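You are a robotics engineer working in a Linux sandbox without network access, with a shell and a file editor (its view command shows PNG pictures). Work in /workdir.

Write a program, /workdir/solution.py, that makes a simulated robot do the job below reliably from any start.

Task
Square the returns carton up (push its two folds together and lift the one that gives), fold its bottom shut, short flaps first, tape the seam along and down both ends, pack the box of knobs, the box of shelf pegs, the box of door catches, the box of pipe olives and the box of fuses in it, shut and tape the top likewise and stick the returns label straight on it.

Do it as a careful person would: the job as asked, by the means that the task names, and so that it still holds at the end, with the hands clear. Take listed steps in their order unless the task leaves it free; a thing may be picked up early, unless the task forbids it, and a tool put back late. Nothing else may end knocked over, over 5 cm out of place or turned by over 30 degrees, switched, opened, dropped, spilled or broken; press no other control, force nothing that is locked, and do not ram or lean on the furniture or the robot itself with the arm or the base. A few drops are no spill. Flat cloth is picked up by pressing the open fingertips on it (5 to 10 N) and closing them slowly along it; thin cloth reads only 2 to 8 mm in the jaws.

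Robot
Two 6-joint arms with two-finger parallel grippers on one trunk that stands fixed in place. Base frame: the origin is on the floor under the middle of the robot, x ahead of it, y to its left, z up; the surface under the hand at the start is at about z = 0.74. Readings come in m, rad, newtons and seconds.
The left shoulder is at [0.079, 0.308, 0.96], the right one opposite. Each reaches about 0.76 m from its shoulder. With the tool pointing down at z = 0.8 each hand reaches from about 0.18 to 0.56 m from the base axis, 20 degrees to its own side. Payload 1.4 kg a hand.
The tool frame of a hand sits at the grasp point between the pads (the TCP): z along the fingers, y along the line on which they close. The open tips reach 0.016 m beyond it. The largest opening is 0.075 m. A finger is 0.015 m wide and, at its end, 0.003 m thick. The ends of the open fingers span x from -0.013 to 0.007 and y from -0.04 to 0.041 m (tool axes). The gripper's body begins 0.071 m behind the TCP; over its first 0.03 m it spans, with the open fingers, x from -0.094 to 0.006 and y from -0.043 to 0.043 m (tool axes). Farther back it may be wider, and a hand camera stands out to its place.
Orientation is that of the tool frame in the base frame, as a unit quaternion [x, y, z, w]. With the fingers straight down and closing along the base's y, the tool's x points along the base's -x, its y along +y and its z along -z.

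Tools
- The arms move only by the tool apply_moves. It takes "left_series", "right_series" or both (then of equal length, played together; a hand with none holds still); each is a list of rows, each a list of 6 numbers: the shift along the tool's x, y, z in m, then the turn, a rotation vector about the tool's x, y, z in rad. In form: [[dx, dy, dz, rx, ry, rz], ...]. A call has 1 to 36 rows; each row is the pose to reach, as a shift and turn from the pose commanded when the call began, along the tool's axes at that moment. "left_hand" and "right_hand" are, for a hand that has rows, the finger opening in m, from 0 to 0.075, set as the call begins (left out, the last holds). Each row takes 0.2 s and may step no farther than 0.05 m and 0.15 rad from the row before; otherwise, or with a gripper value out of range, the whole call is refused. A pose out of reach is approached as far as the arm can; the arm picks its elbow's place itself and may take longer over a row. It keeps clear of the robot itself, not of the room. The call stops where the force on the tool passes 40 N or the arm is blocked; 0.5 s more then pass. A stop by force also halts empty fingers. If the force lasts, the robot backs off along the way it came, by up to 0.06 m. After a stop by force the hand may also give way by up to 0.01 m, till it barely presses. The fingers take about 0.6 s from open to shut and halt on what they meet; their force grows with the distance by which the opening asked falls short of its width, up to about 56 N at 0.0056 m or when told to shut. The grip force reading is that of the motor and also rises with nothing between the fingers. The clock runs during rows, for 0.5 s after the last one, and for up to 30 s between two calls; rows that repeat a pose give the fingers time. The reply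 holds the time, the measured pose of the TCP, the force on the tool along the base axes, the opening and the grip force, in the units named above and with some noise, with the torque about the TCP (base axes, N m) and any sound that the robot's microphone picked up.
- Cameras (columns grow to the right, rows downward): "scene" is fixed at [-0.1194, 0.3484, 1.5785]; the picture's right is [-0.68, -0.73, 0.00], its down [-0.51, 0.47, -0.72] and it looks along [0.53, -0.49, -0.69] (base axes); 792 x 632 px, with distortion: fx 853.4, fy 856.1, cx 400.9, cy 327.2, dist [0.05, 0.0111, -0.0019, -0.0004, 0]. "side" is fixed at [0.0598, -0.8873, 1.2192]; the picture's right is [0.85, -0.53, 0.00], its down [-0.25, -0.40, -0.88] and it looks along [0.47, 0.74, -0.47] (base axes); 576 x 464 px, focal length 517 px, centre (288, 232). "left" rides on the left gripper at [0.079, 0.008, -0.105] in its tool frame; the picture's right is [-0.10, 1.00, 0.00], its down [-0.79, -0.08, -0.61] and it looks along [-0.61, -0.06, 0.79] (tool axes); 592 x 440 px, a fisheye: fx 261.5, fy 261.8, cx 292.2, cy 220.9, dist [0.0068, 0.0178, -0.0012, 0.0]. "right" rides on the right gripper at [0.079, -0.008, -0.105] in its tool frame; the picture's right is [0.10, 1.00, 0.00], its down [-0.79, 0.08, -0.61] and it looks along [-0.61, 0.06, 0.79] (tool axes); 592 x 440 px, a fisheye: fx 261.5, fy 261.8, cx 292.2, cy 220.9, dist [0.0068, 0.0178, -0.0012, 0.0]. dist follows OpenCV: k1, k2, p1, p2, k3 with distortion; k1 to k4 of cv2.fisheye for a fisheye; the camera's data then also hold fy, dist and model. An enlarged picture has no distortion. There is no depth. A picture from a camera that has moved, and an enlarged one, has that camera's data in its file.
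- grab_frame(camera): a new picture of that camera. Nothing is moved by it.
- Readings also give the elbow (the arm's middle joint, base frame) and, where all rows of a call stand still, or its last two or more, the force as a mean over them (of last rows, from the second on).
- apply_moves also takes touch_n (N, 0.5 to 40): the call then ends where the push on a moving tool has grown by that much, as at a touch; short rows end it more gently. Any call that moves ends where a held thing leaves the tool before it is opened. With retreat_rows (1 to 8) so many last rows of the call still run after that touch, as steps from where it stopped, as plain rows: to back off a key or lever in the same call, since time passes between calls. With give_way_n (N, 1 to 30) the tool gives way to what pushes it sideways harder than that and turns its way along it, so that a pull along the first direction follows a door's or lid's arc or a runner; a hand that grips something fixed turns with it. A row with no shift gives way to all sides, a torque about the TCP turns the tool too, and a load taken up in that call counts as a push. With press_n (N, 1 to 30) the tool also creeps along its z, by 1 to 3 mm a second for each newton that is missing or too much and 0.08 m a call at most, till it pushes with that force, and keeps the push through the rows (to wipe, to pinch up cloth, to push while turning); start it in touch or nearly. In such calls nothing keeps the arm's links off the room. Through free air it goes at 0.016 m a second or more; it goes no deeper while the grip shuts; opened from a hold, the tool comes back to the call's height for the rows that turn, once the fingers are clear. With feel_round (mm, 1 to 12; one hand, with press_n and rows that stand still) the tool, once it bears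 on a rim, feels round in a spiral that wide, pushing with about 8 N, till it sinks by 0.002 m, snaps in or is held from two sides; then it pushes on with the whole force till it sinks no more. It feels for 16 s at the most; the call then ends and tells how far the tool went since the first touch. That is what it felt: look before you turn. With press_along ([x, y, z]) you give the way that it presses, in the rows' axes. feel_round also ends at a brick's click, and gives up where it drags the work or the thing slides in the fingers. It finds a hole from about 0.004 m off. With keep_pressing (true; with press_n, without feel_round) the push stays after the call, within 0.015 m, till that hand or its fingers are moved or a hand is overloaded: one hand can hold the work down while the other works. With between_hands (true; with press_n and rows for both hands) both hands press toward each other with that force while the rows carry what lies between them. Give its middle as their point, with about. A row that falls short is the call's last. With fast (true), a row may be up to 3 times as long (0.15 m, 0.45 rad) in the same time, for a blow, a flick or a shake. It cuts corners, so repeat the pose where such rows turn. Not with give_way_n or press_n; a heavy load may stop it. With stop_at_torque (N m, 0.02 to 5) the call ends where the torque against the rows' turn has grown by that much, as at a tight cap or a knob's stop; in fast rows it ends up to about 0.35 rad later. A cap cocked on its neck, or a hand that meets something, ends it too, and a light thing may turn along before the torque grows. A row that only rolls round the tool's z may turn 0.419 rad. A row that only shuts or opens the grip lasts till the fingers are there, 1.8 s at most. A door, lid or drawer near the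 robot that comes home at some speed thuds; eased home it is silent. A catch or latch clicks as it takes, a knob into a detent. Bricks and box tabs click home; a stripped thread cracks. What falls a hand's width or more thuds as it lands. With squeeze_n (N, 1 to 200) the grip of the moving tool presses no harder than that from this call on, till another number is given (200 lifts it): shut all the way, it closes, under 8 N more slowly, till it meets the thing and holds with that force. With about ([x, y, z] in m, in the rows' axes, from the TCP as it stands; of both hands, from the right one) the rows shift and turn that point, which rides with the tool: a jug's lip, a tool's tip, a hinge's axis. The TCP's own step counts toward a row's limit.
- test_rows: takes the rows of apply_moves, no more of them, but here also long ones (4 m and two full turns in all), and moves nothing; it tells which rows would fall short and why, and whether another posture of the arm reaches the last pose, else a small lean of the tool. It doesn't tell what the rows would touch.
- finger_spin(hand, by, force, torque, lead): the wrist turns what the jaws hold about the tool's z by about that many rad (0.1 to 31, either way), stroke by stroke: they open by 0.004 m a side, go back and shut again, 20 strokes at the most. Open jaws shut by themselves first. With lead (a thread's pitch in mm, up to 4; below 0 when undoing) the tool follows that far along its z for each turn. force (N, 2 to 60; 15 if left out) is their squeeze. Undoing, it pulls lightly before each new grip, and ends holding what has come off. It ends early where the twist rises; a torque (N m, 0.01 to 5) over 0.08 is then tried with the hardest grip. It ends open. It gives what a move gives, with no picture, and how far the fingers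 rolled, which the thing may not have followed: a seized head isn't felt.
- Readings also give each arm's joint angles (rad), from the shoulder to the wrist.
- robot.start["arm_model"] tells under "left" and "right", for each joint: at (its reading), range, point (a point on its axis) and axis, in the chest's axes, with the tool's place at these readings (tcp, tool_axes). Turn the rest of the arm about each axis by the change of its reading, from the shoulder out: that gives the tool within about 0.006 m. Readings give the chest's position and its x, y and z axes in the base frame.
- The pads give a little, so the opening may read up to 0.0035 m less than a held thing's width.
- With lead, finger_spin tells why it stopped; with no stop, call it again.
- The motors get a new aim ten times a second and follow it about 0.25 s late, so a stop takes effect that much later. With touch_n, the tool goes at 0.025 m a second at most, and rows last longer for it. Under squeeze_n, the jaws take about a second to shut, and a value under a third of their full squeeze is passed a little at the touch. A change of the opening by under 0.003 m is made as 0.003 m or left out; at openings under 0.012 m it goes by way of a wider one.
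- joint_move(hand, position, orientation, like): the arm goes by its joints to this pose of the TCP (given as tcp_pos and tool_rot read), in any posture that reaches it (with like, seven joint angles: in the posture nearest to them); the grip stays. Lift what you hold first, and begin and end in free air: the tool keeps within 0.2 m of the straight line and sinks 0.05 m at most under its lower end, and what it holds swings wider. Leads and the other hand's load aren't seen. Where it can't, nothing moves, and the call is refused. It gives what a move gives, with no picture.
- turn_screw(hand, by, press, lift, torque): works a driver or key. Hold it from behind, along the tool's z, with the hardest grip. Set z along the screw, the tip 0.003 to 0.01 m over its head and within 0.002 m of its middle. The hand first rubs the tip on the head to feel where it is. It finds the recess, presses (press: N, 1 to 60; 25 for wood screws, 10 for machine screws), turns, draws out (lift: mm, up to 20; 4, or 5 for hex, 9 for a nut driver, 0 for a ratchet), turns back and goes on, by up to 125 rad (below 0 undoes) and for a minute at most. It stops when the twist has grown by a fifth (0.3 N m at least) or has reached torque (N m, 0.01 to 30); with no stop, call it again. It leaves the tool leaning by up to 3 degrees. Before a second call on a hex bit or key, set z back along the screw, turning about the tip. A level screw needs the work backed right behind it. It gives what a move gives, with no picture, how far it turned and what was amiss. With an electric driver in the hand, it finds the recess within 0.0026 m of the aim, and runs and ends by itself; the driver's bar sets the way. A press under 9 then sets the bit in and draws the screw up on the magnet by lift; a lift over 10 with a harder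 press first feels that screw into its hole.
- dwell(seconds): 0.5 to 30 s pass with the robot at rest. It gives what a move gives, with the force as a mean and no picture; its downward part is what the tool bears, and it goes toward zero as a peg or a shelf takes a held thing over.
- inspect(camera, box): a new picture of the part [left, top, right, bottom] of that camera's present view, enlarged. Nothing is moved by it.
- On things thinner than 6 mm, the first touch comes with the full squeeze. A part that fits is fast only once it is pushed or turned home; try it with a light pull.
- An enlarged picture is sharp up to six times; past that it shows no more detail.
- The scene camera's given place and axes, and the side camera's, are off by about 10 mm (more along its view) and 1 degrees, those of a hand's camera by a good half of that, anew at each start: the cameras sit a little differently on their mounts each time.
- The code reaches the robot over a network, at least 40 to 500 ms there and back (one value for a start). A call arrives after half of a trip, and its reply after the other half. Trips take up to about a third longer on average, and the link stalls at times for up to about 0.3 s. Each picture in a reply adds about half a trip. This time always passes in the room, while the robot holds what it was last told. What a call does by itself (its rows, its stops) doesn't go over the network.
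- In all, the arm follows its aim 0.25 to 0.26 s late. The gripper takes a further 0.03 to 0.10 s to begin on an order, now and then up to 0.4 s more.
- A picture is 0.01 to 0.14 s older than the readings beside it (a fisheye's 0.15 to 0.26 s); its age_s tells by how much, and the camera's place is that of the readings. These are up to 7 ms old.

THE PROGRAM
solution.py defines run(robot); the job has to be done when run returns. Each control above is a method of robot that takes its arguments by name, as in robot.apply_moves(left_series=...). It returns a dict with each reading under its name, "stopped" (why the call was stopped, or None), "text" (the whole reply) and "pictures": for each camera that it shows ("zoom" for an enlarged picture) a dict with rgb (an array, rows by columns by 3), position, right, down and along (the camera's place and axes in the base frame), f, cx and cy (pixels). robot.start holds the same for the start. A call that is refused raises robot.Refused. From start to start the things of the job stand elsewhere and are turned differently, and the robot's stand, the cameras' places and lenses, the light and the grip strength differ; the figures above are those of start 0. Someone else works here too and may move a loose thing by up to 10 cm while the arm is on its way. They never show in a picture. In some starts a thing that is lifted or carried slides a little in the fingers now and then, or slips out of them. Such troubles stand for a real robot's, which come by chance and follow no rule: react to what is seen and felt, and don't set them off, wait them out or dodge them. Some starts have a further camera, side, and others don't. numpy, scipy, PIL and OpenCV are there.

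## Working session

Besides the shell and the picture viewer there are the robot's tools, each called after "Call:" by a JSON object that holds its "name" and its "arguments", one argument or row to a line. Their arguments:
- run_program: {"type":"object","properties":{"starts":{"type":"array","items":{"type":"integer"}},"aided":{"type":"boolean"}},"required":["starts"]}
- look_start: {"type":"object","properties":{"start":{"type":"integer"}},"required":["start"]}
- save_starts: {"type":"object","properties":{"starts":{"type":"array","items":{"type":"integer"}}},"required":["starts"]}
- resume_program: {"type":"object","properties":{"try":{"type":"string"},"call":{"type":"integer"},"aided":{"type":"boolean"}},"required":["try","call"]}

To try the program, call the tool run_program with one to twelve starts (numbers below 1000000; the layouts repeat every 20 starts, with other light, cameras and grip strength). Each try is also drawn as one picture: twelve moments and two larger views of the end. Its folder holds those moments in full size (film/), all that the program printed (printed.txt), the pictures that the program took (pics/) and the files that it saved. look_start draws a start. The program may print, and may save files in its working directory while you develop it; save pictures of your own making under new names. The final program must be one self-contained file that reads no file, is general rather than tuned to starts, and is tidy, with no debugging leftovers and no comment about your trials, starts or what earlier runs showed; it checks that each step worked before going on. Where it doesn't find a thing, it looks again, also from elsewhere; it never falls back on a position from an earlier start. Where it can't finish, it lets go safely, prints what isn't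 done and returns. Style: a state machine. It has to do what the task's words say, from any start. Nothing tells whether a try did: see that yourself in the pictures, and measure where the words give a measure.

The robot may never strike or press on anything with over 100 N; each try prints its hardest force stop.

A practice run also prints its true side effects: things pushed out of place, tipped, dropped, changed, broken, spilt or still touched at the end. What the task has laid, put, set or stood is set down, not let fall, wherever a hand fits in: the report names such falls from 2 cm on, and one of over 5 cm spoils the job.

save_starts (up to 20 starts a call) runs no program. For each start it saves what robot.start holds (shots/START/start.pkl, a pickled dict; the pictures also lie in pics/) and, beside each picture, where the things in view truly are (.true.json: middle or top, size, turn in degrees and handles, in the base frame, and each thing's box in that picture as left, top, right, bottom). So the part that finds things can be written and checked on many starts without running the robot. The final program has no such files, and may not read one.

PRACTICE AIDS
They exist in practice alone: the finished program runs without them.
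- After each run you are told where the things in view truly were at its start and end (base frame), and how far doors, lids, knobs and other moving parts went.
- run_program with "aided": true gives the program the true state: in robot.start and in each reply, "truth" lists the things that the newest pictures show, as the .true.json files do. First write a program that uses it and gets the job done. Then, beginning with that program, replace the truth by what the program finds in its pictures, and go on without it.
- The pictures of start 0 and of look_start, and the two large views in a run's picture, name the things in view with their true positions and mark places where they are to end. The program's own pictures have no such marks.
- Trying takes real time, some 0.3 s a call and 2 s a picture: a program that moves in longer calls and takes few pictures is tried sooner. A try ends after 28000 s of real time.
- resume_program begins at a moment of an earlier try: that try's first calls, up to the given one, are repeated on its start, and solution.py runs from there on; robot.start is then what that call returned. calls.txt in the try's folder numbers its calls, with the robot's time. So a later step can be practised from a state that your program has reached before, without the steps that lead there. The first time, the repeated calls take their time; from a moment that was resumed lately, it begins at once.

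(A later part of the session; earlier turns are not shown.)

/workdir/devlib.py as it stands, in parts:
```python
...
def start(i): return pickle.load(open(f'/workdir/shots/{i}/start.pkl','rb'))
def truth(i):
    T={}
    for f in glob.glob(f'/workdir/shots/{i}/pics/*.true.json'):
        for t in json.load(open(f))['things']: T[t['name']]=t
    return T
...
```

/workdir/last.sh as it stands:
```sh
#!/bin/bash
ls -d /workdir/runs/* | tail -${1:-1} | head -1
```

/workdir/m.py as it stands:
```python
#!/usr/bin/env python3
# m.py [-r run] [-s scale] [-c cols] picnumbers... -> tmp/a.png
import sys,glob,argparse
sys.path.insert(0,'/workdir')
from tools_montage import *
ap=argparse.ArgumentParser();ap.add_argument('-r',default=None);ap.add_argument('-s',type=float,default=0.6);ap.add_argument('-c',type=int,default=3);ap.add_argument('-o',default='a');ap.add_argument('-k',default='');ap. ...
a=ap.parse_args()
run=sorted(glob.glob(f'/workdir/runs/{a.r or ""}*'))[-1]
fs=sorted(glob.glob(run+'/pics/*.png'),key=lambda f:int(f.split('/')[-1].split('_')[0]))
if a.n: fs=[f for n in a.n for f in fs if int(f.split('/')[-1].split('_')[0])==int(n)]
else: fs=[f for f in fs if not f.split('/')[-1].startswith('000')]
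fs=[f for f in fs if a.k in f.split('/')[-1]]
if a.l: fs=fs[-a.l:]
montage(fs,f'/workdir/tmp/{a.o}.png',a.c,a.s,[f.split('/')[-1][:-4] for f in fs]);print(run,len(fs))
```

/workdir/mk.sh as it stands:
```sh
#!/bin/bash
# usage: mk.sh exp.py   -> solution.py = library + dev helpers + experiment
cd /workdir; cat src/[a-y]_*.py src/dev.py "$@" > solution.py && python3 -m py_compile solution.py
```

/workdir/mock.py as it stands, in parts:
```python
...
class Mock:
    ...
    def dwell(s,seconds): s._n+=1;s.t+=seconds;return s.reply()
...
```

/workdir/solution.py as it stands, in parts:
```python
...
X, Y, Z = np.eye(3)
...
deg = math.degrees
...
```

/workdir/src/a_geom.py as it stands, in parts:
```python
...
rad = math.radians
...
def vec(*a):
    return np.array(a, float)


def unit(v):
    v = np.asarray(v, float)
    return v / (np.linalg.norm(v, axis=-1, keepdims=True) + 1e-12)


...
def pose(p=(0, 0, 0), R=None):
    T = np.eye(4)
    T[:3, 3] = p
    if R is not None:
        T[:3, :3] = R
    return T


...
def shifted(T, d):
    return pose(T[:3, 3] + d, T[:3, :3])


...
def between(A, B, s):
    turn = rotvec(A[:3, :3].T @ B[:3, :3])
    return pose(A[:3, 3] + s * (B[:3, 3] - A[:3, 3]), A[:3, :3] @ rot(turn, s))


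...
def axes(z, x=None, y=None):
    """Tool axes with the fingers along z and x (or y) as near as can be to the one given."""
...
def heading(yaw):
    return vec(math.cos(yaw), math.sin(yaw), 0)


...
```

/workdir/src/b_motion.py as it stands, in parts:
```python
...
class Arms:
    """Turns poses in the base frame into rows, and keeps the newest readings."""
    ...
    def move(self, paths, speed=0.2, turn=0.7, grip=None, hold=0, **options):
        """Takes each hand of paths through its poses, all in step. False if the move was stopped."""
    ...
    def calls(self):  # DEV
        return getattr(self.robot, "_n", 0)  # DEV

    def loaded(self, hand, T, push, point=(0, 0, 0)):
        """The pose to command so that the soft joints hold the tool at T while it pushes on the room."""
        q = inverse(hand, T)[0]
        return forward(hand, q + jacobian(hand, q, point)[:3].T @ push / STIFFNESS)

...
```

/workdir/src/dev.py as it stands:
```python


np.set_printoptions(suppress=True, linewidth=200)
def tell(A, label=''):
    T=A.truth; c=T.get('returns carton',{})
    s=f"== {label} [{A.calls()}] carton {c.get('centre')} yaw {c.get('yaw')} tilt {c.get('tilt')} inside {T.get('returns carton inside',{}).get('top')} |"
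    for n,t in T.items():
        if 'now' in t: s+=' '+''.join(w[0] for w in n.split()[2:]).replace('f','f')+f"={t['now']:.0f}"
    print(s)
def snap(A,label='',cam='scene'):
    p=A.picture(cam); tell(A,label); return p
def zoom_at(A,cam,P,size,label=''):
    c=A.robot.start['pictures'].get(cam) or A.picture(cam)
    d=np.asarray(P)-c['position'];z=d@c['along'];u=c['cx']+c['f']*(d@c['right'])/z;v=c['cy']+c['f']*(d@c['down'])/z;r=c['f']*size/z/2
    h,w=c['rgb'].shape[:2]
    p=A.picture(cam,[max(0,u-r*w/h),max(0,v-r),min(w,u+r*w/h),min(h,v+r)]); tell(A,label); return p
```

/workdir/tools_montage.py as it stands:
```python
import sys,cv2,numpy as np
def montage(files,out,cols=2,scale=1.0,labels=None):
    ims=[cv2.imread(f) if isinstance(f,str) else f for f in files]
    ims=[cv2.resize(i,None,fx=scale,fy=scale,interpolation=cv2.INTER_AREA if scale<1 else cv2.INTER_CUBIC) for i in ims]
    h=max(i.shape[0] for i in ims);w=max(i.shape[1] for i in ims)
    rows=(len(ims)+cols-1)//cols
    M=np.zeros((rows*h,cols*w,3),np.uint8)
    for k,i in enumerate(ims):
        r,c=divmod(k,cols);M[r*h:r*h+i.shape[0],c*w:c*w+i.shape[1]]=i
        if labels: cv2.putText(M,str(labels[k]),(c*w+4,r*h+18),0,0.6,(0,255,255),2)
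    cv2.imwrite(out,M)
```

Call:
{"name": "run_program", "arguments": {
  "starts": [5],
  "aided": true
}}

```text
start 5: the program ran to its end; ended at 19 s after 16 calls; force stops 0; side effects: rt carton is still touched; rt carton back is still touched; picture: runs/007_start5/film.png
truly, at the start (base frame, m): returns carton middle [0.425, -0.195, 0.742], turned -90.0 degrees; box of knobs middle [0.269, 0.078, 0.758], turned -95.0 degrees; returns carton inside top [0.38, -0.195, 0.828], turned -90.0 degrees; box of shelf pegs middle [0.381, 0.075, 0.755], turned -163.0 degrees; box of door catches middle [0.388, 0.18, 0.757], turned 10.0 degrees; box of pipe olives middle [0.635, -0.014, 0.756], turned 130.0 degrees; box of fuses middle [0.55, -0.007, 0.754], turned 2.0 degrees; returns label middle [0.53, 0.105, 0.815], turned -90.0 degrees; returns carton left bottom flap middle [0.335, -0.16, 0.749], turned to 0.0 degrees (shut 90.0, open 0.0); returns carton front bottom flap middle [0.331, -0.195, 0.742], turned to 0.0 degrees (shut 90.0, open 0.0); returns carton left wall middle [0.425, -0.16, 0.749], turned to 2.0 degrees (shut 90.0, open 0.0); returns carton back bottom flap middle [0.331, -0.365, 0.752], turned to 0.0 degrees (shut 90.0, open 0.0); returns carton right bottom flap middle [0.335, -0.4, 0.745], turned to -0.0 degrees (shut 90.0, open 0.0); returns carton back wall middle [0.425, -0.365, 0.752], turned to 178.0 degrees (shut 90.0, open 0.0); returns carton left top flap middle [0.515, -0.16, 0.749], turned to 0.0 degrees (shut 90.0, open 0.0); returns carton front top flap middle [0.519, -0.195, 0.742], turned to 0.0 degrees (shut 90.0, open 0.0)
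truly, at the end (base frame, m): returns carton middle [0.422, -0.184, 0.742], turned -91.0 degrees; box of knobs middle [0.269, 0.078, 0.758], turned -95.0 degrees; returns carton inside top [0.377, -0.183, 0.828], turned -91.0 degrees; box of shelf pegs middle [0.381, 0.075, 0.755], turned -163.0 degrees; box of door catches middle [0.388, 0.18, 0.757], turned 10.0 degrees; box of pipe olives middle [0.635, -0.014, 0.756], turned 130.0 degrees; box of fuses middle [0.55, -0.007, 0.754], turned 2.0 degrees; returns label middle [0.53, 0.105, 0.815], turned -90.0 degrees; returns carton right wall middle [0.417, -0.387, 0.762], turned to 13.9 degrees (shut 90.0, open 0.0); returns carton left wall middle [0.423, -0.146, 0.766], turned to 13.9 degrees (shut 90.0, open 0.0); returns carton back wall middle [0.418, -0.349, 0.787], turned to 166.1 degrees (shut 90.0, open 0.0); returns carton left bottom flap middle [0.333, -0.144, 0.766], turned to 0.0 degrees (shut 90.0, open 0.0); returns carton right top flap middle [0.507, -0.389, 0.762], turned to -0.0 degrees (shut 90.0, open 0.0); returns carton right bottom flap middle [0.327, -0.384, 0.762], turned to -0.0 degrees (shut 90.0, open 0.0); returns carton left top flap middle [0.513, -0.148, 0.766], turned to -0.0 degrees (shut 90.0, open 0.0); red tape gun middle [0.449, -0.616, 0.769], turned 10.0 degrees
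truly, parts that move: returns carton left bottom flap turns from 90 (shut) to 0 (open) degrees: 0 at the start, 0 to 0 on the way, 0 at the end; returns carton front bottom flap turns from 90 (shut) to 0 (open) degrees: 0 at the start, 0 to 0 on the way, 0 at the end; returns carton left wall turns from 90 (shut) to 0 (open) degrees: 2 at the start, 2 to 13.9 on the way, 13.9 at the end; returns carton back bottom flap turns from 90 (shut) to 0 (open) degrees: 0 at the start, 0 to 0 on the way, 0 at the end; returns carton right bottom flap turns from 90 (shut) to 0 (open) degrees: -0 at the start, -0 to -0 on the way, -0 at the end; returns carton back wall turns from 90 (shut) to 0 (open) degrees: 178 at the start, 166.1 to 178 on the way, 166.1 at the end; returns carton left top flap turns from 90 (shut) to 0 (open) degrees: 0 at the start, 0 to 0 on the way, -0 at the end; returns carton front top flap turns from 90 (shut) to 0 (open) degrees: 0 at the start, 0 to 0 on the way, 0 at the end
-0.3  0.1] F=[-1.  1.  3.] w=0.0
    [5] t=8.8 l p=[ 0.419 -0.062  0.761] e=[ 4. 11.  6.] a=[ 1.2 -0.3  0.5] F=[-2.  6.  4.] w=0.0 r p=[ 0.424 -0.484  0.758] e=[  5. -14.   1.] a=[-2.7 -1.3 -0.3] F=[ 2. -3. -0.] w=0.0
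3 0 [array([-0.0033,  0.1252,  0.0074]), array([ 0.0011, -0.2893,  0.0024])]
== F 3 h 0 [6] carton [0.424, -0.184, 0.742] yaw -90.0 tilt 0 inside [0.38, -0.184, 0.829] | rw=2 lw=2 bw=178 rtf=-0 lbf=0 rbf=-0 ltf=0
    [7] t=11.3 l p=[ 0.418 -0.064  0.762] e=[  3.  46. -20.] a=[8.6 2.1 3.3] F=[-2. 12.  4.] w=0.0 r p=[ 0.424 -0.481  0.758] e=[ 15. -52.   3.] a=[-10.5  -3.7  -0.7] F=[  2. -10.   0.] w=0.0
10 0 [array([-0.0036,  0.1229,  0.0083]), array([ 0.0001, -0.2861,  0.002 ])]
== F 10 h 0 [8] carton [0.424, -0.184, 0.742] yaw -90.0 tilt 0 inside [0.38, -0.184, 0.829] | rw=2 lw=2 bw=178 rtf=-0 lbf=0 rbf=-0 ltf=0
    [9] t=13.4 l p=[ 0.418 -0.064  0.762] e=[  3.  46. -20.] a=[8.6 2.1 3.3] F=[-1. 12.  4.] w=0.0 r p=[ 0.422 -0.48   0.772] e=[ 14. -50.  -3.] a=[-10.5  -3.5  -0.7] F=[-0. -9. -1.] w=0.0
10 0.02 [array([-0.0036,  0.123 ,  0.0083]), array([-0.001 , -0.2852,  0.0162])]
== F 10 h 0.02 [10] carton [0.424, -0.184, 0.746] yaw -91.0 tilt 2 inside [0.379, -0.18, 0.832] | rw=2 lw=2 bw=178 rtf=-0 lbf=0 rbf=-0 ltf=0
    [11] t=15.6 l p=[ 0.418 -0.066  0.763] e=[  6.  70. -39.] a=[13.9  3.7  5.7] F=[ 0. 16.  4.] w=0.0 r p=[ 0.423 -0.478  0.774] e=[ 22. -76.  -3.] a=[-16.   -5.5  -1. ] F=[  1. -14.  -1.] w=0.0
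15 0.02 [array([-0.004 ,  0.1216,  0.0093]), array([-0.0009, -0.283 ,  0.0183])]
== F 15 h 0.02 [12] carton [0.424, -0.184, 0.747] yaw -90.0 tilt 2 inside [0.379, -0.18, 0.833] | rw=2 lw=2 bw=178 rtf=-0 lbf=0 rbf=-0 ltf=0
    [13] t=17.7 l p=[ 0.418 -0.066  0.763] e=[  6.  70. -39.] a=[13.9  3.7  5.7] F=[-0. 15.  4.] w=0.0 r p=[ 0.417 -0.474  0.793] e=[ 15. -72.  -5.] a=[-15.2  -4.2  -0.8] F=[  0. -12.   0.] w=0.0
15 0.04 [array([-0.004 ,  0.1215,  0.0093]), array([-0.0071, -0.2792,  0.0366])]
== F 15 h 0.04 [14] carton [0.422, -0.184, 0.742] yaw -91.0 tilt 0 inside [0.377, -0.183, 0.829] | rw=14 lw=14 bw=166 lbf=0 rtf=-0 rbf=-0 ltf=-0
== end [15] carton [0.422, -0.184, 0.742] yaw -91.0 tilt 0 inside [0.377, -0.183, 0.829] | rw=14 lw=14 bw=166 lbf=0 rtf=-0 rbf=-0 ltf=-0
== end [16] carton [0.422, -0.184, 0.742] yaw -91.0 tilt 0 inside [0.377, -0.183, 0.828] | rw=14 lw=14 bw=166 lbf=0 rtf=-0 rbf=-0 ltf=-0
== end [17] carton [0.422, -0.184, 0.742] yaw -91.0 tilt 0 inside [0.377, -0.183, 0.829] | rw=14 lw=14 bw=166 lbf=0 rtf=-0 rbf=-0 ltf=-0
```

```bash
cd /workdir; ./m.py -s 0.65 -c 3 -l 6
```

```text
/workdir/runs/007_start5 6
```

View /workdir/tmp/a.png

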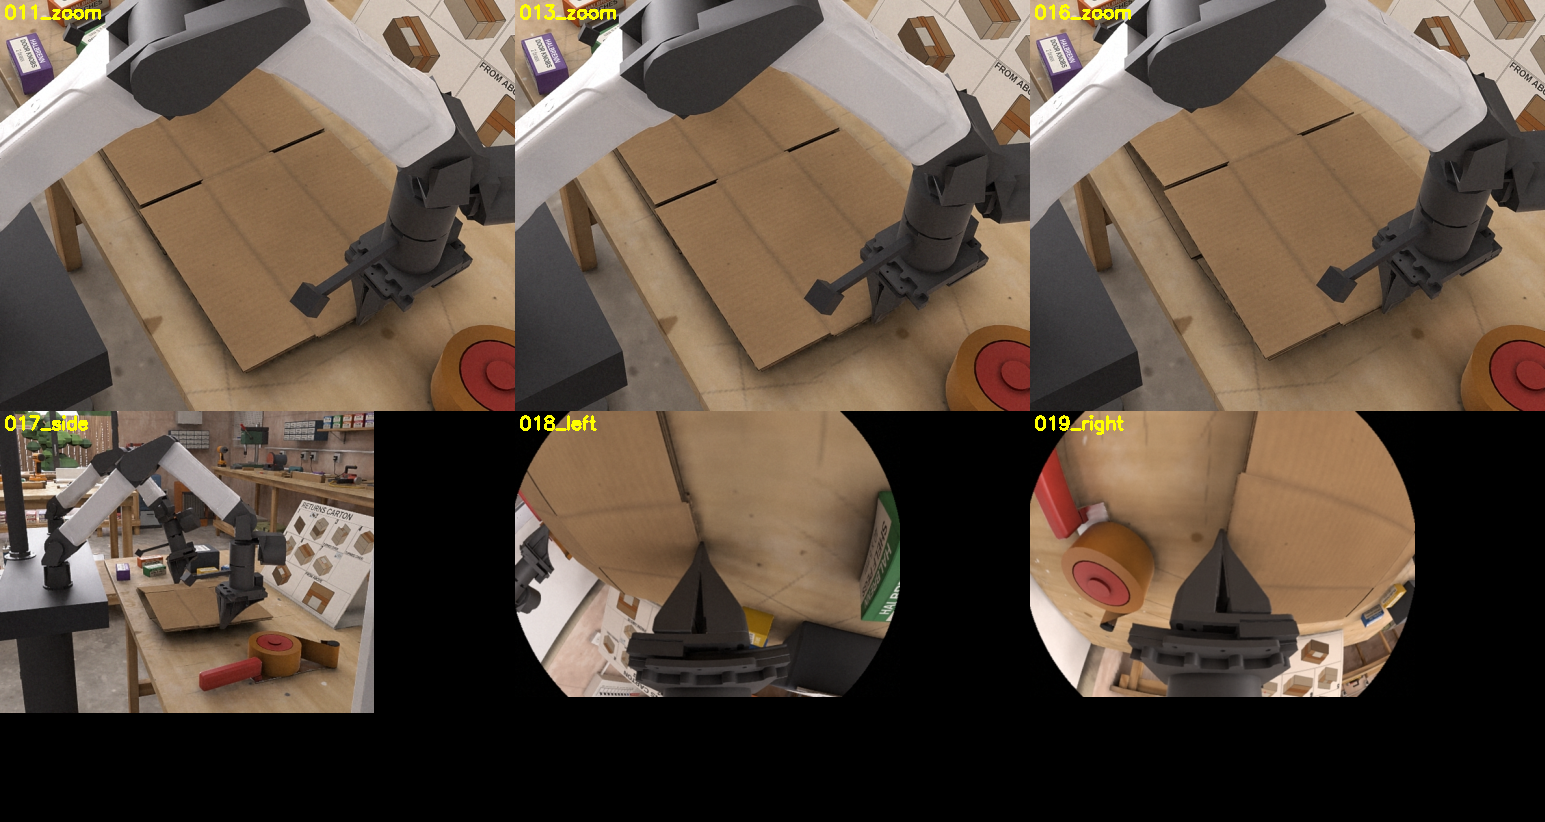

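```bash
cd /workdir; sed -i 's/return getattr(self.robot, "_n", 0)  # DEV/return getattr(self.robot, "_n", 1) - 1 + getattr(self, "base", 0)  # DEV/' src/b_motion.py
cat >> src/dev.py <<'E'
def records(run):
    import glob
    out=[]
    with open(glob.glob(f'/workdir/runs/{run}*/log.pkl')[0],'rb') as f:
        while True:
            try: out.append(pickle.load(f))
            except EOFError: return out
def resume(robot,run,call,off=0):
    A=Arms(robot); r=[x for x in records(run) if x['n']-off<=call][-1]; A.aim=r['aim']; A.base=call
    if robot.__class__.__name__=='Mock': robot.T=dict(A.aim); A.now=dict(A.aim)
    if 'scene' not in robot.start['pictures']:
        import glob
        robot.start['pictures']=pickle.load(open('/workdir/shots/%d/start.pkl'%(int(glob.glob(f'/workdir/runs/{run}*')[0].split('start')[-1].split('_')[0])%20),'rb'))['pictures']
    return A
TIP=vec(0,0,0.016)
def tip(p,R): return pose(p-R@TIP,R)
E
cat > exp/e4.py <<'E'
def run(robot):
    A=resume(robot,'007',12,1)
    u=heading(rad(-90)); v=np.cross(Z,u); o=vec(0.422,-0.184,0.74)
    k=rad(30)
    Rl=axes(u*math.sin(k)+v*0.2-Z*math.cos(k),x=-v)
    Rl2=axes(u*math.sin(rad(50))+v*0.2-Z*math.cos(rad(50)),x=-v)
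    D=o+0.12*u+Z*0.0036
    def poses(a):
        C=D+0.17*(u*math.cos(rad(a))+Z*math.sin(rad(a)))
        F=np.interp(a,[14,30,60],[12,6,3]); k=rad(np.interp(a,[14,60,110],[-2,12,35]))
        Rr=axes(-u*math.sin(k)+v*0.1-Z*math.cos(k),x=-v)
        d=unit(o-0.12*u-C)
        R=tip(C+0.005*u+Rr[:,2]*0.012,Rr)
        L=tip(o-0.131*u+Z*0.007,between(pose(R=Rl),pose(R=Rl2),np.interp(a,[14,70],[0,1]))[:3,:3])
        return A.loaded('left',L,u*F*0.7-Z*3,TIP),A.loaded('right',R,d*F,TIP)
    last=14
    for a in [30,60,90,110]:
        P=[poses(b) for b in range(last+2,a+1,2)];last=a
        A.move({'left':[p[0] for p in P],'right':[p[1] for p in P]},speed=0.06)
        snap(A,f'arc {a}','side')
    A.move({'right':shifted(A.aim['right'],0.07*u+0.02*Z)},speed=0.05)
    snap(A,'back 7cm','side')
    A.move({'right':shifted(A.aim['right'],0.05*u+0.05*Z)},speed=0.05)
    snap(A,'released','side')
    A.robot.dwell(seconds=3)
    snap(A,'later')
E
./mk.sh exp/e4.py; python3 mock.py 5 | grep -e '!!' -e sim -e Error
```

```text
!!!!!! REACH call 11 {'right': (-0.05, 7, array([-0.4 ,  0.68,  1.06,  1.59, -0.61, -0.43]))}
sim time 16.2 calls 14
```

Call:
{"name": "resume_program", "arguments": {
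  "try": "007_start5",
  "call": 12,
  "aided": true
}}

```text
start 5: the program ran to its end; ended at 38 s after 14 calls; force stops 0; side effects: none; picture: runs/008_start5/film.png
truly, at the start (base frame, m): returns carton middle [0.425, -0.195, 0.742], turned -90.0 degrees; box of knobs middle [0.269, 0.078, 0.758], turned -95.0 degrees; returns carton inside top [0.38, -0.195, 0.828], turned -90.0 degrees; box of shelf pegs middle [0.381, 0.075, 0.755], turned -163.0 degrees; box of door catches middle [0.388, 0.18, 0.757], turned 10.0 degrees; box of pipe olives middle [0.635, -0.014, 0.756], turned 130.0 degrees; box of fuses middle [0.55, -0.007, 0.754], turned 2.0 degrees; returns label middle [0.53, 0.105, 0.815], turned -90.0 degrees; returns carton left bottom flap middle [0.335, -0.16, 0.749], turned to 0.0 degrees (shut 90.0, open 0.0); returns carton front bottom flap middle [0.331, -0.195, 0.742], turned to 0.0 degrees (shut 90.0, open 0.0); returns carton left wall middle [0.425, -0.16, 0.749], turned to 2.0 degrees (shut 90.0, open 0.0); returns carton back bottom flap middle [0.331, -0.365, 0.752], turned to 0.0 degrees (shut 90.0, open 0.0); returns carton right bottom flap middle [0.335, -0.4, 0.745], turned to -0.0 degrees (shut 90.0, open 0.0); returns carton back wall middle [0.425, -0.365, 0.752], turned to 178.0 degrees (shut 90.0, open 0.0); returns carton left top flap middle [0.515, -0.16, 0.749], turned to 0.0 degrees (shut 90.0, open 0.0); returns carton front top flap middle [0.519, -0.195, 0.742], turned to 0.0 degrees (shut 90.0, open 0.0)
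truly, at the end (base frame, m): returns carton middle [0.418, -0.168, 0.742], turned -90.0 degrees; box of knobs middle [0.269, 0.078, 0.758], turned -95.0 degrees; returns carton inside top [0.373, -0.168, 0.828], turned -90.0 degrees; box of shelf pegs middle [0.381, 0.075, 0.755], turned -163.0 degrees; box of door catches middle [0.388, 0.18, 0.757], turned 10.0 degrees; box of pipe olives middle [0.635, -0.014, 0.756], turned 130.0 degrees; box of fuses middle [0.55, -0.007, 0.754], turned 2.0 degrees; returns label middle [0.53, 0.105, 0.815], turned -90.0 degrees; returns carton left wall middle [0.418, -0.113, 0.799], turned to 39.2 degrees (shut 90.0, open 0.0); returns carton left top flap middle [0.508, -0.113, 0.799], turned to -0.0 degrees (shut 90.0, open 0.0); returns carton back wall middle [0.418, -0.3, 0.853], turned to 140.8 degrees (shut 90.0, open 0.0); returns carton left bottom flap middle [0.328, -0.113, 0.799], turned to 0.0 degrees (shut 90.0, open 0.0); returns carton back top flap middle [0.511, -0.3, 0.853], turned to 0.0 degrees (shut 90.0, open 0.0); returns carton front top flap middle [0.512, -0.169, 0.742], turned to 0.1 degrees (shut 90.0, open 0.0); returns carton back bottom flap middle [0.324, -0.3, 0.853], turned to 0.0 degrees (shut 90.0, open 0.0); returns carton front bottom flap middle [0.324, -0.168, 0.742], turned to 0.9 degrees (shut 90.0, open 0.0)
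truly, parts that move: returns carton left bottom flap turns from 90 (shut) to 0 (open) degrees: 0 at the start, 0 to 0 on the way, 0 at the end; returns carton front bottom flap turns from 90 (shut) to 0 (open) degrees: 0 at the start, 0 to 0.9 on the way, 0.9 at the end; returns carton left wall turns from 90 (shut) to 0 (open) degrees: 2 at the start, 2 to 108 on the way, 39.2 at the end; returns carton back bottom flap turns from 90 (shut) to 0 (open) degrees: 0 at the start, 0 to 0 on the way, 0 at the end; returns carton right bottom flap turns from 90 (shut) to 0 (open) degrees: -0 at the start, -0 to -0 on the way, -0 at the end; returns carton back wall turns from 90 (shut) to 0 (open) degrees: 178 at the start, 72 to 178 on the way, 140.8 at the end; returns carton left top flap turns from 90 (shut) to 0 (open) degrees: 0 at the start, 0 to 0 on the way, -0 at the end; returns carton front top flap turns from 90 (shut) to 0 (open) degrees: 0 at the start, 0 to 0.1 on the way, 0.1 at the end
    [13] t=20.5 l p=[ 0.418 -0.053  0.761] e=[6. 1. 3.] a=[ 0.6 -1.1  0.4] F=[1. 1. 3.] w=0.0 r p=[ 0.417 -0.465  0.823] e=[  3. -42.  -5.] a=[-8.6 -1.2 -0.9] F=[ 0. -7. -1.] w=0.0
== arc 30 [14] carton [0.422, -0.177, 0.751] yaw -91.0 tilt 4 inside [0.377, -0.169, 0.838] | rw=13 lw=13 bw=167 lbf=0 rtf=-0 rbf=-0 ltf=-0 btf=-0
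    [15] t=23.0 l p=[ 0.419 -0.04   0.759] e=[ 8.  1. 11.] a=[-0.3 -1.4  0.7] F=[-0.  2.  3.] w=0.0 r p=[ 0.427 -0.435  0.889] e=[  9. -54.  -4.] a=[-11.   -2.4  -0.6] F=[  1. -10.   2.] w=0.0
== arc 60 [16] carton [0.426, -0.164, 0.769] yaw -90.0 tilt 13 inside [0.38, -0.145, 0.853] | lw=16 rw=16 lbf=0 bw=164 rtf=-0 ltf=-0 rbf=-0 btf=-0
    [17] t=25.6 l p=[ 0.419 -0.039  0.758] e=[ 8.  1. 12.] a=[-0.5 -1.4  0.5] F=[-0.  3.  4.] w=0.0 r p=[ 0.419 -0.312  0.91 ] e=[  0. -11.  -5.] a=[-2.   0.3 -0.1] F=[ 2. -2.  0.] w=0.0
== arc 90 [18] carton [0.418, -0.167, 0.744] yaw -90.0 tilt 0 inside [0.373, -0.168, 0.83] | lw=86 rw=86 ltf=0 rtf=-0 lbf=0 rbf=-0 bw=94 btf=-0
    [19] t=27.8 l p=[ 0.419 -0.039  0.758] e=[ 8.  1. 12.] a=[-0.5 -1.4  0.5] F=[0. 2. 3.] w=0.0 r p=[ 0.421 -0.255  0.902] e=[ 2. -8. -2.] a=[-1.6  0.1 -0.3] F=[ 1. -4.  1.] w=0.0
== arc 110 [20] carton [0.415, -0.167, 0.745] yaw -91.0 tilt 1 inside [0.368, -0.167, 0.831] | rw=108 lw=108 rtf=-0 ltf=0 lbf=0 rbf=-0 bw=72 ftf=0
    [21] t=30.5 r p=[ 0.417 -0.32   0.922] e=[-2. -3. -2.] a=[-1.5  0.1  0. ] F=[-4.  2. -1.] w=0.0
== back 7cm [22] carton [0.417, -0.168, 0.746] yaw -91.0 tilt 2 inside [0.37, -0.166, 0.832] | lw=84 rw=84 ltf=-0 rtf=-0 lbf=0 rbf=-0 bw=96 btf=-0
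    [23] t=33.2 r p=[ 0.425 -0.362  0.965] e=[ 6.  5. -9.] a=[-1.7 -1.7  0. ] F=[-2.  1. -1.] w=0.0 | right hand out of reach, approached as far as the arm can: row 8 (row 8: joint 4 at its end (1 is at the shoulder); short by 0.009 m and 0.0 rad)
== released [24] carton [0.418, -0.168, 0.742] yaw -90.0 tilt 0 inside [0.373, -0.168, 0.828] | lw=39 bw=141 ltf=-0 lbf=0 btf=0 ftf=0 bbf=0 fbf=1
== later [26] carton [0.418, -0.168, 0.742] yaw -90.0 tilt 0 inside [0.373, -0.168, 0.828] | lw=39 ltf=-0 bw=141 lbf=0 btf=0 ftf=0 bbf=0 fbf=1
```

```bash
cd /workdir; ./m.py -s 0.65 -c 3 -l 7 -k side; cat $(./last.sh)/calls.txt | tail -3
```

```text
/workdir/runs/008_start5 6
24 33.5 s grab_frame
25 37.3 s dwell
26 37.5 s grab_frame
```

View /workdir/tmp/a.png

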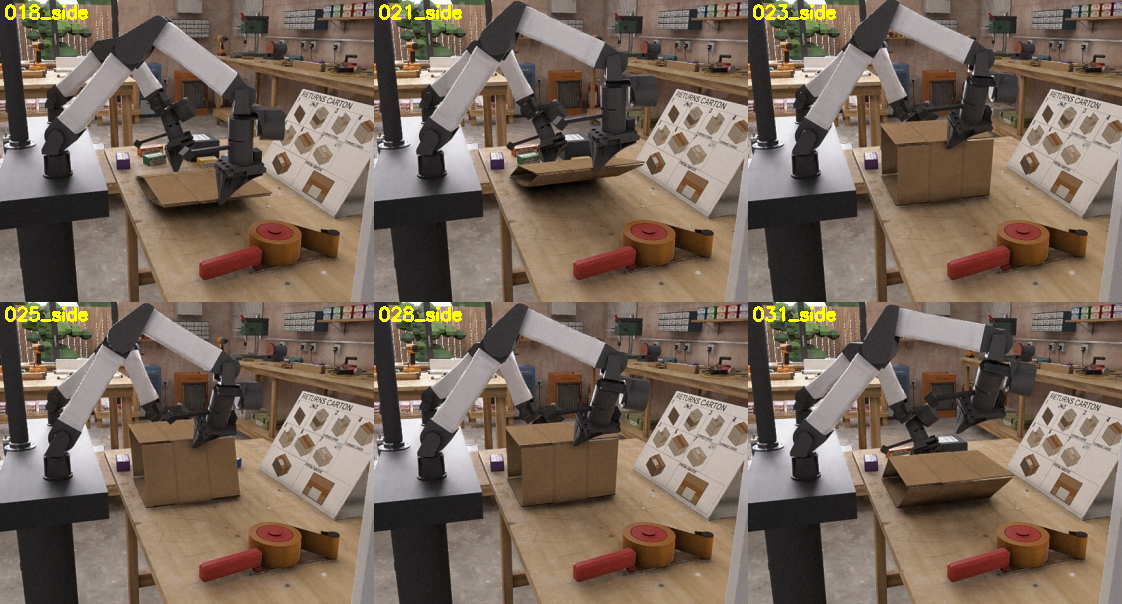

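```bash
cd /workdir; cat > exp/e5.py <<'E'
def run(robot):
    A=resume(robot,'008',19)
    u=heading(rad(-90)); v=np.cross(Z,u); o=vec(0.418,-0.168,0.74)
    D=o+0.12*u+Z*0.0036
    def P(a,r=0.15,out=0.008,F=0):
        e=u*math.cos(rad(a))+Z*math.sin(rad(a)); n=u*math.sin(rad(a))-Z*math.cos(rad(a))
        k=rad(np.interp(a,[30,90,120,170],[45,35,35,10]))
        Rr=axes(-u*math.sin(k)+v*0.3-Z*math.cos(k),x=-v)
        return A.loaded('right',tip(D+r*e+out*n,Rr),-F*Z,TIP)
    def arc(a,b,**k): A.move({'right':[P(x,**k) for x in np.linspace(a,b,20)]},speed=0.06)
    A.robot.dwell(seconds=10); snap(A,'held','side')
    arc(108,35); snap(A,'back 35','side')
    arc(35,112); snap(A,'112','side')
    A.move({'left':shifted(A.aim['left'],vec(-0.05,0.15,0.1))})
    arc(112,140,F=2); snap(A,'140','side')
    arc(140,60,out=0.012); snap(A,'back 60','side')
    arc(60,140); snap(A,'140','side')
    arc(140,170,F=2); snap(A,'170','side')
    arc(170,70,out=0.012); snap(A,'back 70','side')
    A.robot.dwell(seconds=3)
    snap(A,'later')
E
./mk.sh exp/e5.py; python3 mock.py 5 | grep -e '!!' -e sim -e Error
```

```text
sim time 46.099999999999994 calls 20
```

Call:
{"name": "resume_program", "arguments": {
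  "try": "008_start5",
  "call": 19,
  "aided": true
}}

```text
start 5: the program ran to its end; ended at 73 s after 19 calls; force stops 2, the hardest at 43 N; side effects: rt carton back is still touched; rt label is still touched; rt carton left bottom is still touched; picture: runs/009_start5/film.png
truly, at the start (base frame, m): returns carton middle [0.425, -0.195, 0.742], turned -90.0 degrees; box of knobs middle [0.269, 0.078, 0.758], turned -95.0 degrees; returns carton inside top [0.38, -0.195, 0.828], turned -90.0 degrees; box of shelf pegs middle [0.381, 0.075, 0.755], turned -163.0 degrees; box of door catches middle [0.388, 0.18, 0.757], turned 10.0 degrees; box of pipe olives middle [0.635, -0.014, 0.756], turned 130.0 degrees; box of fuses middle [0.55, -0.007, 0.754], turned 2.0 degrees; returns label middle [0.53, 0.105, 0.815], turned -90.0 degrees; returns carton left bottom flap middle [0.335, -0.16, 0.749], turned to 0.0 degrees (shut 90.0, open 0.0); returns carton front bottom flap middle [0.331, -0.195, 0.742], turned to 0.0 degrees (shut 90.0, open 0.0); returns carton left wall middle [0.425, -0.16, 0.749], turned to 2.0 degrees (shut 90.0, open 0.0); returns carton back bottom flap middle [0.331, -0.365, 0.752], turned to 0.0 degrees (shut 90.0, open 0.0); returns carton right bottom flap middle [0.335, -0.4, 0.745], turned to -0.0 degrees (shut 90.0, open 0.0); returns carton back wall middle [0.425, -0.365, 0.752], turned to 178.0 degrees (shut 90.0, open 0.0); returns carton left top flap middle [0.515, -0.16, 0.749], turned to 0.0 degrees (shut 90.0, open 0.0); returns carton front top flap middle [0.519, -0.195, 0.742], turned to 0.0 degrees (shut 90.0, open 0.0)
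truly, at the end (base frame, m): returns carton middle [0.414, -0.135, 0.742], turned -100.0 degrees; box of knobs middle [0.269, 0.079, 0.758], turned -95.0 degrees; returns carton inside top [0.37, -0.128, 0.828], turned -100.0 degrees; box of shelf pegs middle [0.378, 0.078, 0.755], turned -162.0 degrees; box of door catches middle [0.388, 0.18, 0.757], turned 10.0 degrees; box of pipe olives middle [0.635, -0.014, 0.756], turned 130.0 degrees; box of fuses middle [0.559, 0.026, 0.754], turned -2.0 degrees; returns label middle [0.493, 0.174, 0.855], turned -115.0 degrees; returns carton left bottom flap middle [0.355, 0.058, 0.803], turned to 1.5 degrees (shut 90.0, open 0.0); returns carton right wall middle [0.404, -0.195, 0.805], turned to 135.0 degrees (shut 90.0, open 0.0); returns carton right top flap middle [0.492, -0.211, 0.805], turned to -0.0 degrees (shut 90.0, open 0.0); returns carton left wall middle [0.444, 0.044, 0.802], turned to 135.0 degrees (shut 90.0, open 0.0); returns carton back bottom flap middle [0.341, -0.001, 0.866], turned to 0.0 degrees (shut 90.0, open 0.0); returns carton back wall middle [0.434, -0.017, 0.866], turned to 45.0 degrees (shut 90.0, open 0.0); returns carton back top flap middle [0.526, -0.032, 0.866], turned to -0.5 degrees (shut 90.0, open 0.0); returns carton front top flap middle [0.506, -0.151, 0.742], turned to 0.7 degrees (shut 90.0, open 0.0)
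truly, parts that move: returns carton left bottom flap turns from 90 (shut) to 0 (open) degrees: 0 at the start, 0 to 1.5 on the way, 1.5 at the end; returns carton front bottom flap turns from 90 (shut) to 0 (open) degrees: 0 at the start, 0 to 0 on the way, 0 at the end; returns carton left wall turns from 90 (shut) to 0 (open) degrees: 2 at the start, 2 to 135 on the way, 135 at the end; returns carton back bottom flap turns from 90 (shut) to 0 (open) degrees: 0 at the start, 0 to 0 on the way, 0 at the end; returns carton right bottom flap turns from 90 (shut) to 0 (open) degrees: -0 at the start, -0 to -0 on the way, -0 at the end; returns carton back wall turns from 90 (shut) to 0 (open) degrees: 178 at the start, 45 to 178 on the way, 45 at the end; returns carton left top flap turns from 90 (shut) to 0 (open) degrees: 0 at the start, 0 to 0 on the way, -0 at the end; returns carton front top flap turns from 90 (shut) to 0 (open) degrees: 0 at the start, 0 to 0.7 on the way, 0.7 at the end
== held [21] carton [0.415, -0.167, 0.744] yaw -91.0 tilt 1 inside [0.37, -0.168, 0.83] | rw=109 lw=109 rtf=-0 ltf=-0 lbf=0 rbf=-0 bw=71 ftf=0
    [22] t=43.5 r p=[ 0.412 -0.425  0.836] e=[-1.  1.  2.] a=[-0.8  0.2  0.4] F=[-2.  2.  1.] w=0.0
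== back 35 [23] carton [0.415, -0.168, 0.742] yaw -91.0 tilt 0 inside [0.37, -0.166, 0.829] | rw=51 lw=51 rtf=-0 ltf=-0 rbf=-0 lbf=0 bw=129 ftf=0
    [24] t=48.3 r p=[ 0.415 -0.253  0.896] e=[ 2. -5. -2.] a=[-0.2  0.4 -0.2] F=[ 1. -1.  0.] w=0.0
== 112 [25] carton [0.414, -0.169, 0.743] yaw -92.0 tilt 1 inside [0.369, -0.168, 0.83] | rw=111 lw=111 rtf=-0 ltf=-0 rbf=-0 lbf=0 bw=69 ftf=0
    [26] t=50.4 l p=[0.364 0.11  0.846] e=[ 3.  0. -1.] a=[ 0.3 -0.3  0.4] F=[ 1. -0. -1.] w=0.0
    [27] t=52.6 r p=[ 0.41  -0.194  0.859] e=[ 2. -6.  5.] a=[-0.4 -0.6 -0.5] F=[ 1. -3.  2.] w=0.0
== 140 [28] carton [0.402, -0.104, 0.742] yaw -100.0 tilt 0 inside [0.358, -0.097, 0.829] | rw=113 lbf=0 rtf=-0 lw=113 rbf=-0 bbf=0 ftf=0 bw=67
    [29] t=57.5 r p=[ 0.412 -0.382  0.879] e=[-1.  2. -0.] a=[-0.7  0.1  0.3] F=[-2.  3.  0.] w=0.0
== back 60 [30] carton [0.407, -0.1, 0.742] yaw -97.0 tilt 0 inside [0.363, -0.094, 0.828] | rw=54 rtf=-0 lbf=0 lw=54 bw=126 btf=0 rbf=-0
    [31] t=62.4 r p=[ 0.433 -0.157  0.899] e=[20. 28. 39.] a=[ 8.2 -6.5  2.3] F=[1. 2. 7.] w=0.0
== 140 [32] carton [0.403, -0.133, 0.742] yaw -100.0 tilt 0 inside [0.359, -0.125, 0.829] | lbf=0 rw=130 lw=130 rtf=-0 bbf=0 bw=50 btf=-0 rbf=-0
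    [33] t=65.3 r p=[ 0.445 -0.139  0.89 ] e=[ 37.   8. 103.] a=[ 9.4 -9.7 -0.1] F=[ 0. -2.  6.] w=0.0 | stopped: row 8 the force on the tool pas
== 170 [34] carton [0.413, -0.135, 0.742] yaw -100.0 tilt 0 inside [0.37, -0.128, 0.829] | lbf=1 rw=135 rtf=-0 lw=135 bbf=0 bw=45 btf=-0 ftf=1
    [35] t=68.2 r p=[ 0.444 -0.138  0.89 ] e=[ 31. 147. -16.] a=[-17.8  -8.6  -2.1] F=[-2. -2.  5.] w=0.0 | stopped: row 10 the force on the tool pas
== back 70 [36] carton [0.414, -0.135, 0.742] yaw -100.0 tilt 0 inside [0.37, -0.128, 0.829] | lbf=2 rw=135 rtf=-0 lw=135 bbf=0 bw=45 btf=-0 ftf=1
== later [38] carton [0.414, -0.135, 0.742] yaw -100.0 tilt 0 inside [0.37, -0.128, 0.828] | lbf=2 rw=135 rtf=-0 lw=135 bbf=0 bw=45 btf=-0 ftf=1
```

```bash
cd /workdir; ./m.py -s 0.6 -c 4 -l 8 -k side; head -5 $(./last.sh)/printed.txt | cut -c1-200
```

```text
/workdir/runs/009_start5 8
== held [21] carton [0.415, -0.167, 0.744] yaw -91.0 tilt 1 inside [0.37, -0.168, 0.83] | rw=109 lw=109 rtf=-0 ltf=-0 lbf=0 rbf=-0 bw=71 ftf=0
    [22] t=43.5 r p=[ 0.412 -0.425  0.836] e=[-1.  1.  2.] a=[-0.8  0.2  0.4] F=[-2.  2.  1.] w=0.0
== back 35 [23] carton [0.415, -0.168, 0.742] yaw -91.0 tilt 0 inside [0.37, -0.166, 0.829] | rw=51 lw=51 rtf=-0 ltf=-0 rbf=-0 lbf=0 bw=129 ftf=0
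    [24] t=48.3 r p=[ 0.415 -0.253  0.896] e=[ 2. -5. -2.] a=[-0.2  0.4 -0.2] F=[ 1. -1.  0.] w=0.0
== 112 [25] carton [0.414, -0.169, 0.743] yaw -92.0 tilt 1 inside [0.369, -0.168, 0.83] | rw=111 lw=111 rtf=-0 ltf=-0 rbf=-0 lbf=0 bw=69 ftf=0
```

View /workdir/tmp/a.png

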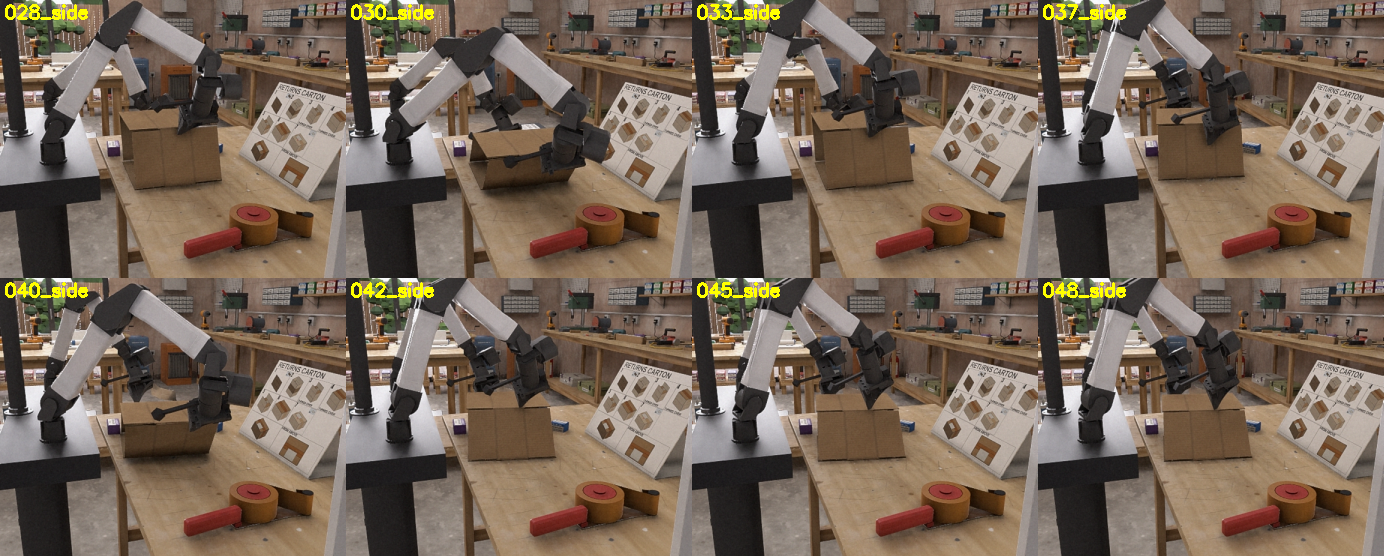

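```bash
cd /workdir
cat > exp/e6.py <<'E'
def run(robot):
    A=resume(robot,'009',31)
    snap(A,'now','side')
    A.move({'right':shifted(A.now['right'],vec(-0.015,-0.06,0.05))},speed=0.03); snap(A,'a','side')
    A.move({'right':shifted(A.aim['right'],vec(-0.02,-0.10,-0.03))},speed=0.03); snap(A,'b','side')
    A.move({'right':shifted(A.aim['right'],vec(0,-0.08,-0.03))},speed=0.03); snap(A,'c','side')
E
./mk.sh exp/e6.py; python3 mock.py 5 | grep -e '!!' -e sim -e Error
```

```text
sim time 11.5 calls 7
```

Call:
{"name": "resume_program", "arguments": {
  "try": "009_start5",
  "call": 31,
  "aided": true
}}

```text
start 5: the program ran to its end; ended at 76 s after 7 calls; force stops 0; side effects: rt label is still touched; picture: runs/010_start5/film.png
truly, at the start (base frame, m): returns carton middle [0.425, -0.195, 0.742], turned -90.0 degrees; box of knobs middle [0.269, 0.078, 0.758], turned -95.0 degrees; returns carton inside top [0.38, -0.195, 0.828], turned -90.0 degrees; box of shelf pegs middle [0.381, 0.075, 0.755], turned -163.0 degrees; box of door catches middle [0.388, 0.18, 0.757], turned 10.0 degrees; box of pipe olives middle [0.635, -0.014, 0.756], turned 130.0 degrees; box of fuses middle [0.55, -0.007, 0.754], turned 2.0 degrees; returns label middle [0.53, 0.105, 0.815], turned -90.0 degrees; returns carton left bottom flap middle [0.335, -0.16, 0.749], turned to 0.0 degrees (shut 90.0, open 0.0); returns carton front bottom flap middle [0.331, -0.195, 0.742], turned to 0.0 degrees (shut 90.0, open 0.0); returns carton left wall middle [0.425, -0.16, 0.749], turned to 2.0 degrees (shut 90.0, open 0.0); returns carton back bottom flap middle [0.331, -0.365, 0.752], turned to 0.0 degrees (shut 90.0, open 0.0); returns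 carton right bottom flap middle [0.335, -0.4, 0.745], turned to -0.0 degrees (shut 90.0, open 0.0); returns carton back wall middle [0.425, -0.365, 0.752], turned to 178.0 degrees (shut 90.0, open 0.0); returns carton left top flap middle [0.515, -0.16, 0.749], turned to 0.0 degrees (shut 90.0, open 0.0); returns carton front top flap middle [0.519, -0.195, 0.742], turned to 0.0 degrees (shut 90.0, open 0.0)
truly, at the end (base frame, m): returns carton middle [0.386, -0.169, 0.742], turned -103.0 degrees; box of knobs middle [0.269, 0.079, 0.758], turned -95.0 degrees; box of shelf pegs middle [0.378, 0.078, 0.755], turned -162.0 degrees; box of pipe olives middle [0.635, -0.014, 0.756], turned 130.0 degrees; box of fuses middle [0.559, 0.026, 0.754], turned -2.0 degrees; returns label middle [0.493, 0.174, 0.855], turned -116.0 degrees; returns carton right top flap middle [0.434, -0.364, 0.805], turned to -0.0 degrees (shut 90.0, open 0.0); returns carton back top flap middle [0.452, -0.302, 0.871], turned to -0.5 degrees (shut 90.0, open 0.0); returns carton right wall middle [0.346, -0.344, 0.805], turned to 47.5 degrees (shut 90.0, open 0.0); returns carton back wall middle [0.361, -0.281, 0.871], turned to 132.5 degrees (shut 90.0, open 0.0); returns carton right bottom flap middle [0.259, -0.323, 0.805], turned to -0.0 degrees (shut 90.0, open 0.0); returns carton back bottom flap middle [0.269, -0.26, 0.871], turned to 0.0 degrees (shut 90.0, open 0.0); label feeder middle [0.554, 0.107, 0.777], turned -92.0 degrees; returns carton left bottom flap middle [0.313, -0.087, 0.808], turned to 0.0 degrees (shut 90.0, open 0.0); returns carton left wall middle [0.401, -0.107, 0.808], turned to 47.5 degrees (shut 90.0, open 0.0); red tape gun middle [0.449, -0.616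, 0.769], turned 10.0 degrees
truly, parts that move: returns carton left bottom flap turns from 90 (shut) to 0 (open) degrees: 0 at the start, 0 to 0 on the way, 0 at the end; returns carton front bottom flap turns from 90 (shut) to 0 (open) degrees: 0 at the start, 0 to 0.4 on the way, 0.4 at the end; returns carton left wall turns from 90 (shut) to 0 (open) degrees: 2 at the start, 2 to 130.1 on the way, 47.5 at the end; returns carton back bottom flap turns from 90 (shut) to 0 (open) degrees: 0 at the start, 0 to 0 on the way, 0 at the end; returns carton right bottom flap turns from 90 (shut) to 0 (open) degrees: -0 at the start, -0 to -0 on the way, -0 at the end; returns carton back wall turns from 90 (shut) to 0 (open) degrees: 178 at the start, 49.9 to 178 on the way, 132.5 at the end; returns carton left top flap turns from 90 (shut) to 0 (open) degrees: 0 at the start, 0 to 3.3 on the way, 1.1 at the end; returns carton front top flap turns from 90 (shut) to 0 (open) degrees: 0 at the start, 0 to 0 on the way, 0 at the end
== now [32] carton [0.403, -0.133, 0.742] yaw -100.0 tilt 0 inside [0.359, -0.125, 0.829] | lbf=0 rw=130 lw=130 rtf=-0 bbf=0 bw=50 btf=-0 rbf=-0 ftf=0
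    [33] t=66.8 r p=[ 0.416 -0.215  0.941] e=[-2.  1. -8.] a=[-0.5  1.2 -0.1] F=[ 0.  2. -1.] w=0.0
== a [34] carton [0.387, -0.169, 0.742] yaw -103.0 tilt 0 inside None | bw=98 btf=-0 bbf=0 rw=82 rtf=-0 lbf=0 lw=82 ltf=1 rbf=-0 ftf=0
    [35] t=71.6 r p=[ 0.4   -0.315  0.922] e=[2. 2. 3.] a=[-0.4 -0.7 -0.3] F=[-0.  1.  1.] w=0.0
== b [36] carton [0.386, -0.169, 0.742] yaw -103.0 tilt 0 inside None | bw=113 btf=-0 rtf=-0 rw=67 bbf=0 rbf=-0 lbf=0 lw=67 ftf=0
    [37] t=75.7 r p=[ 0.395 -0.394  0.889] e=[-3.  3.  0.] a=[-0.2  0.6 -0.2] F=[-2.  3. -0.] w=0.0
== c [38] carton [0.386, -0.169, 0.742] yaw -103.0 tilt 0 inside None | rtf=-0 btf=-0 rw=48 bw=132 rbf=-0 bbf=0 lbf=0 lw=48
```

```bash
cd /workdir; ./m.py -s 0.7 -c 4 -l 4 -k side
```

```text
/workdir/runs/010_start5 4
```

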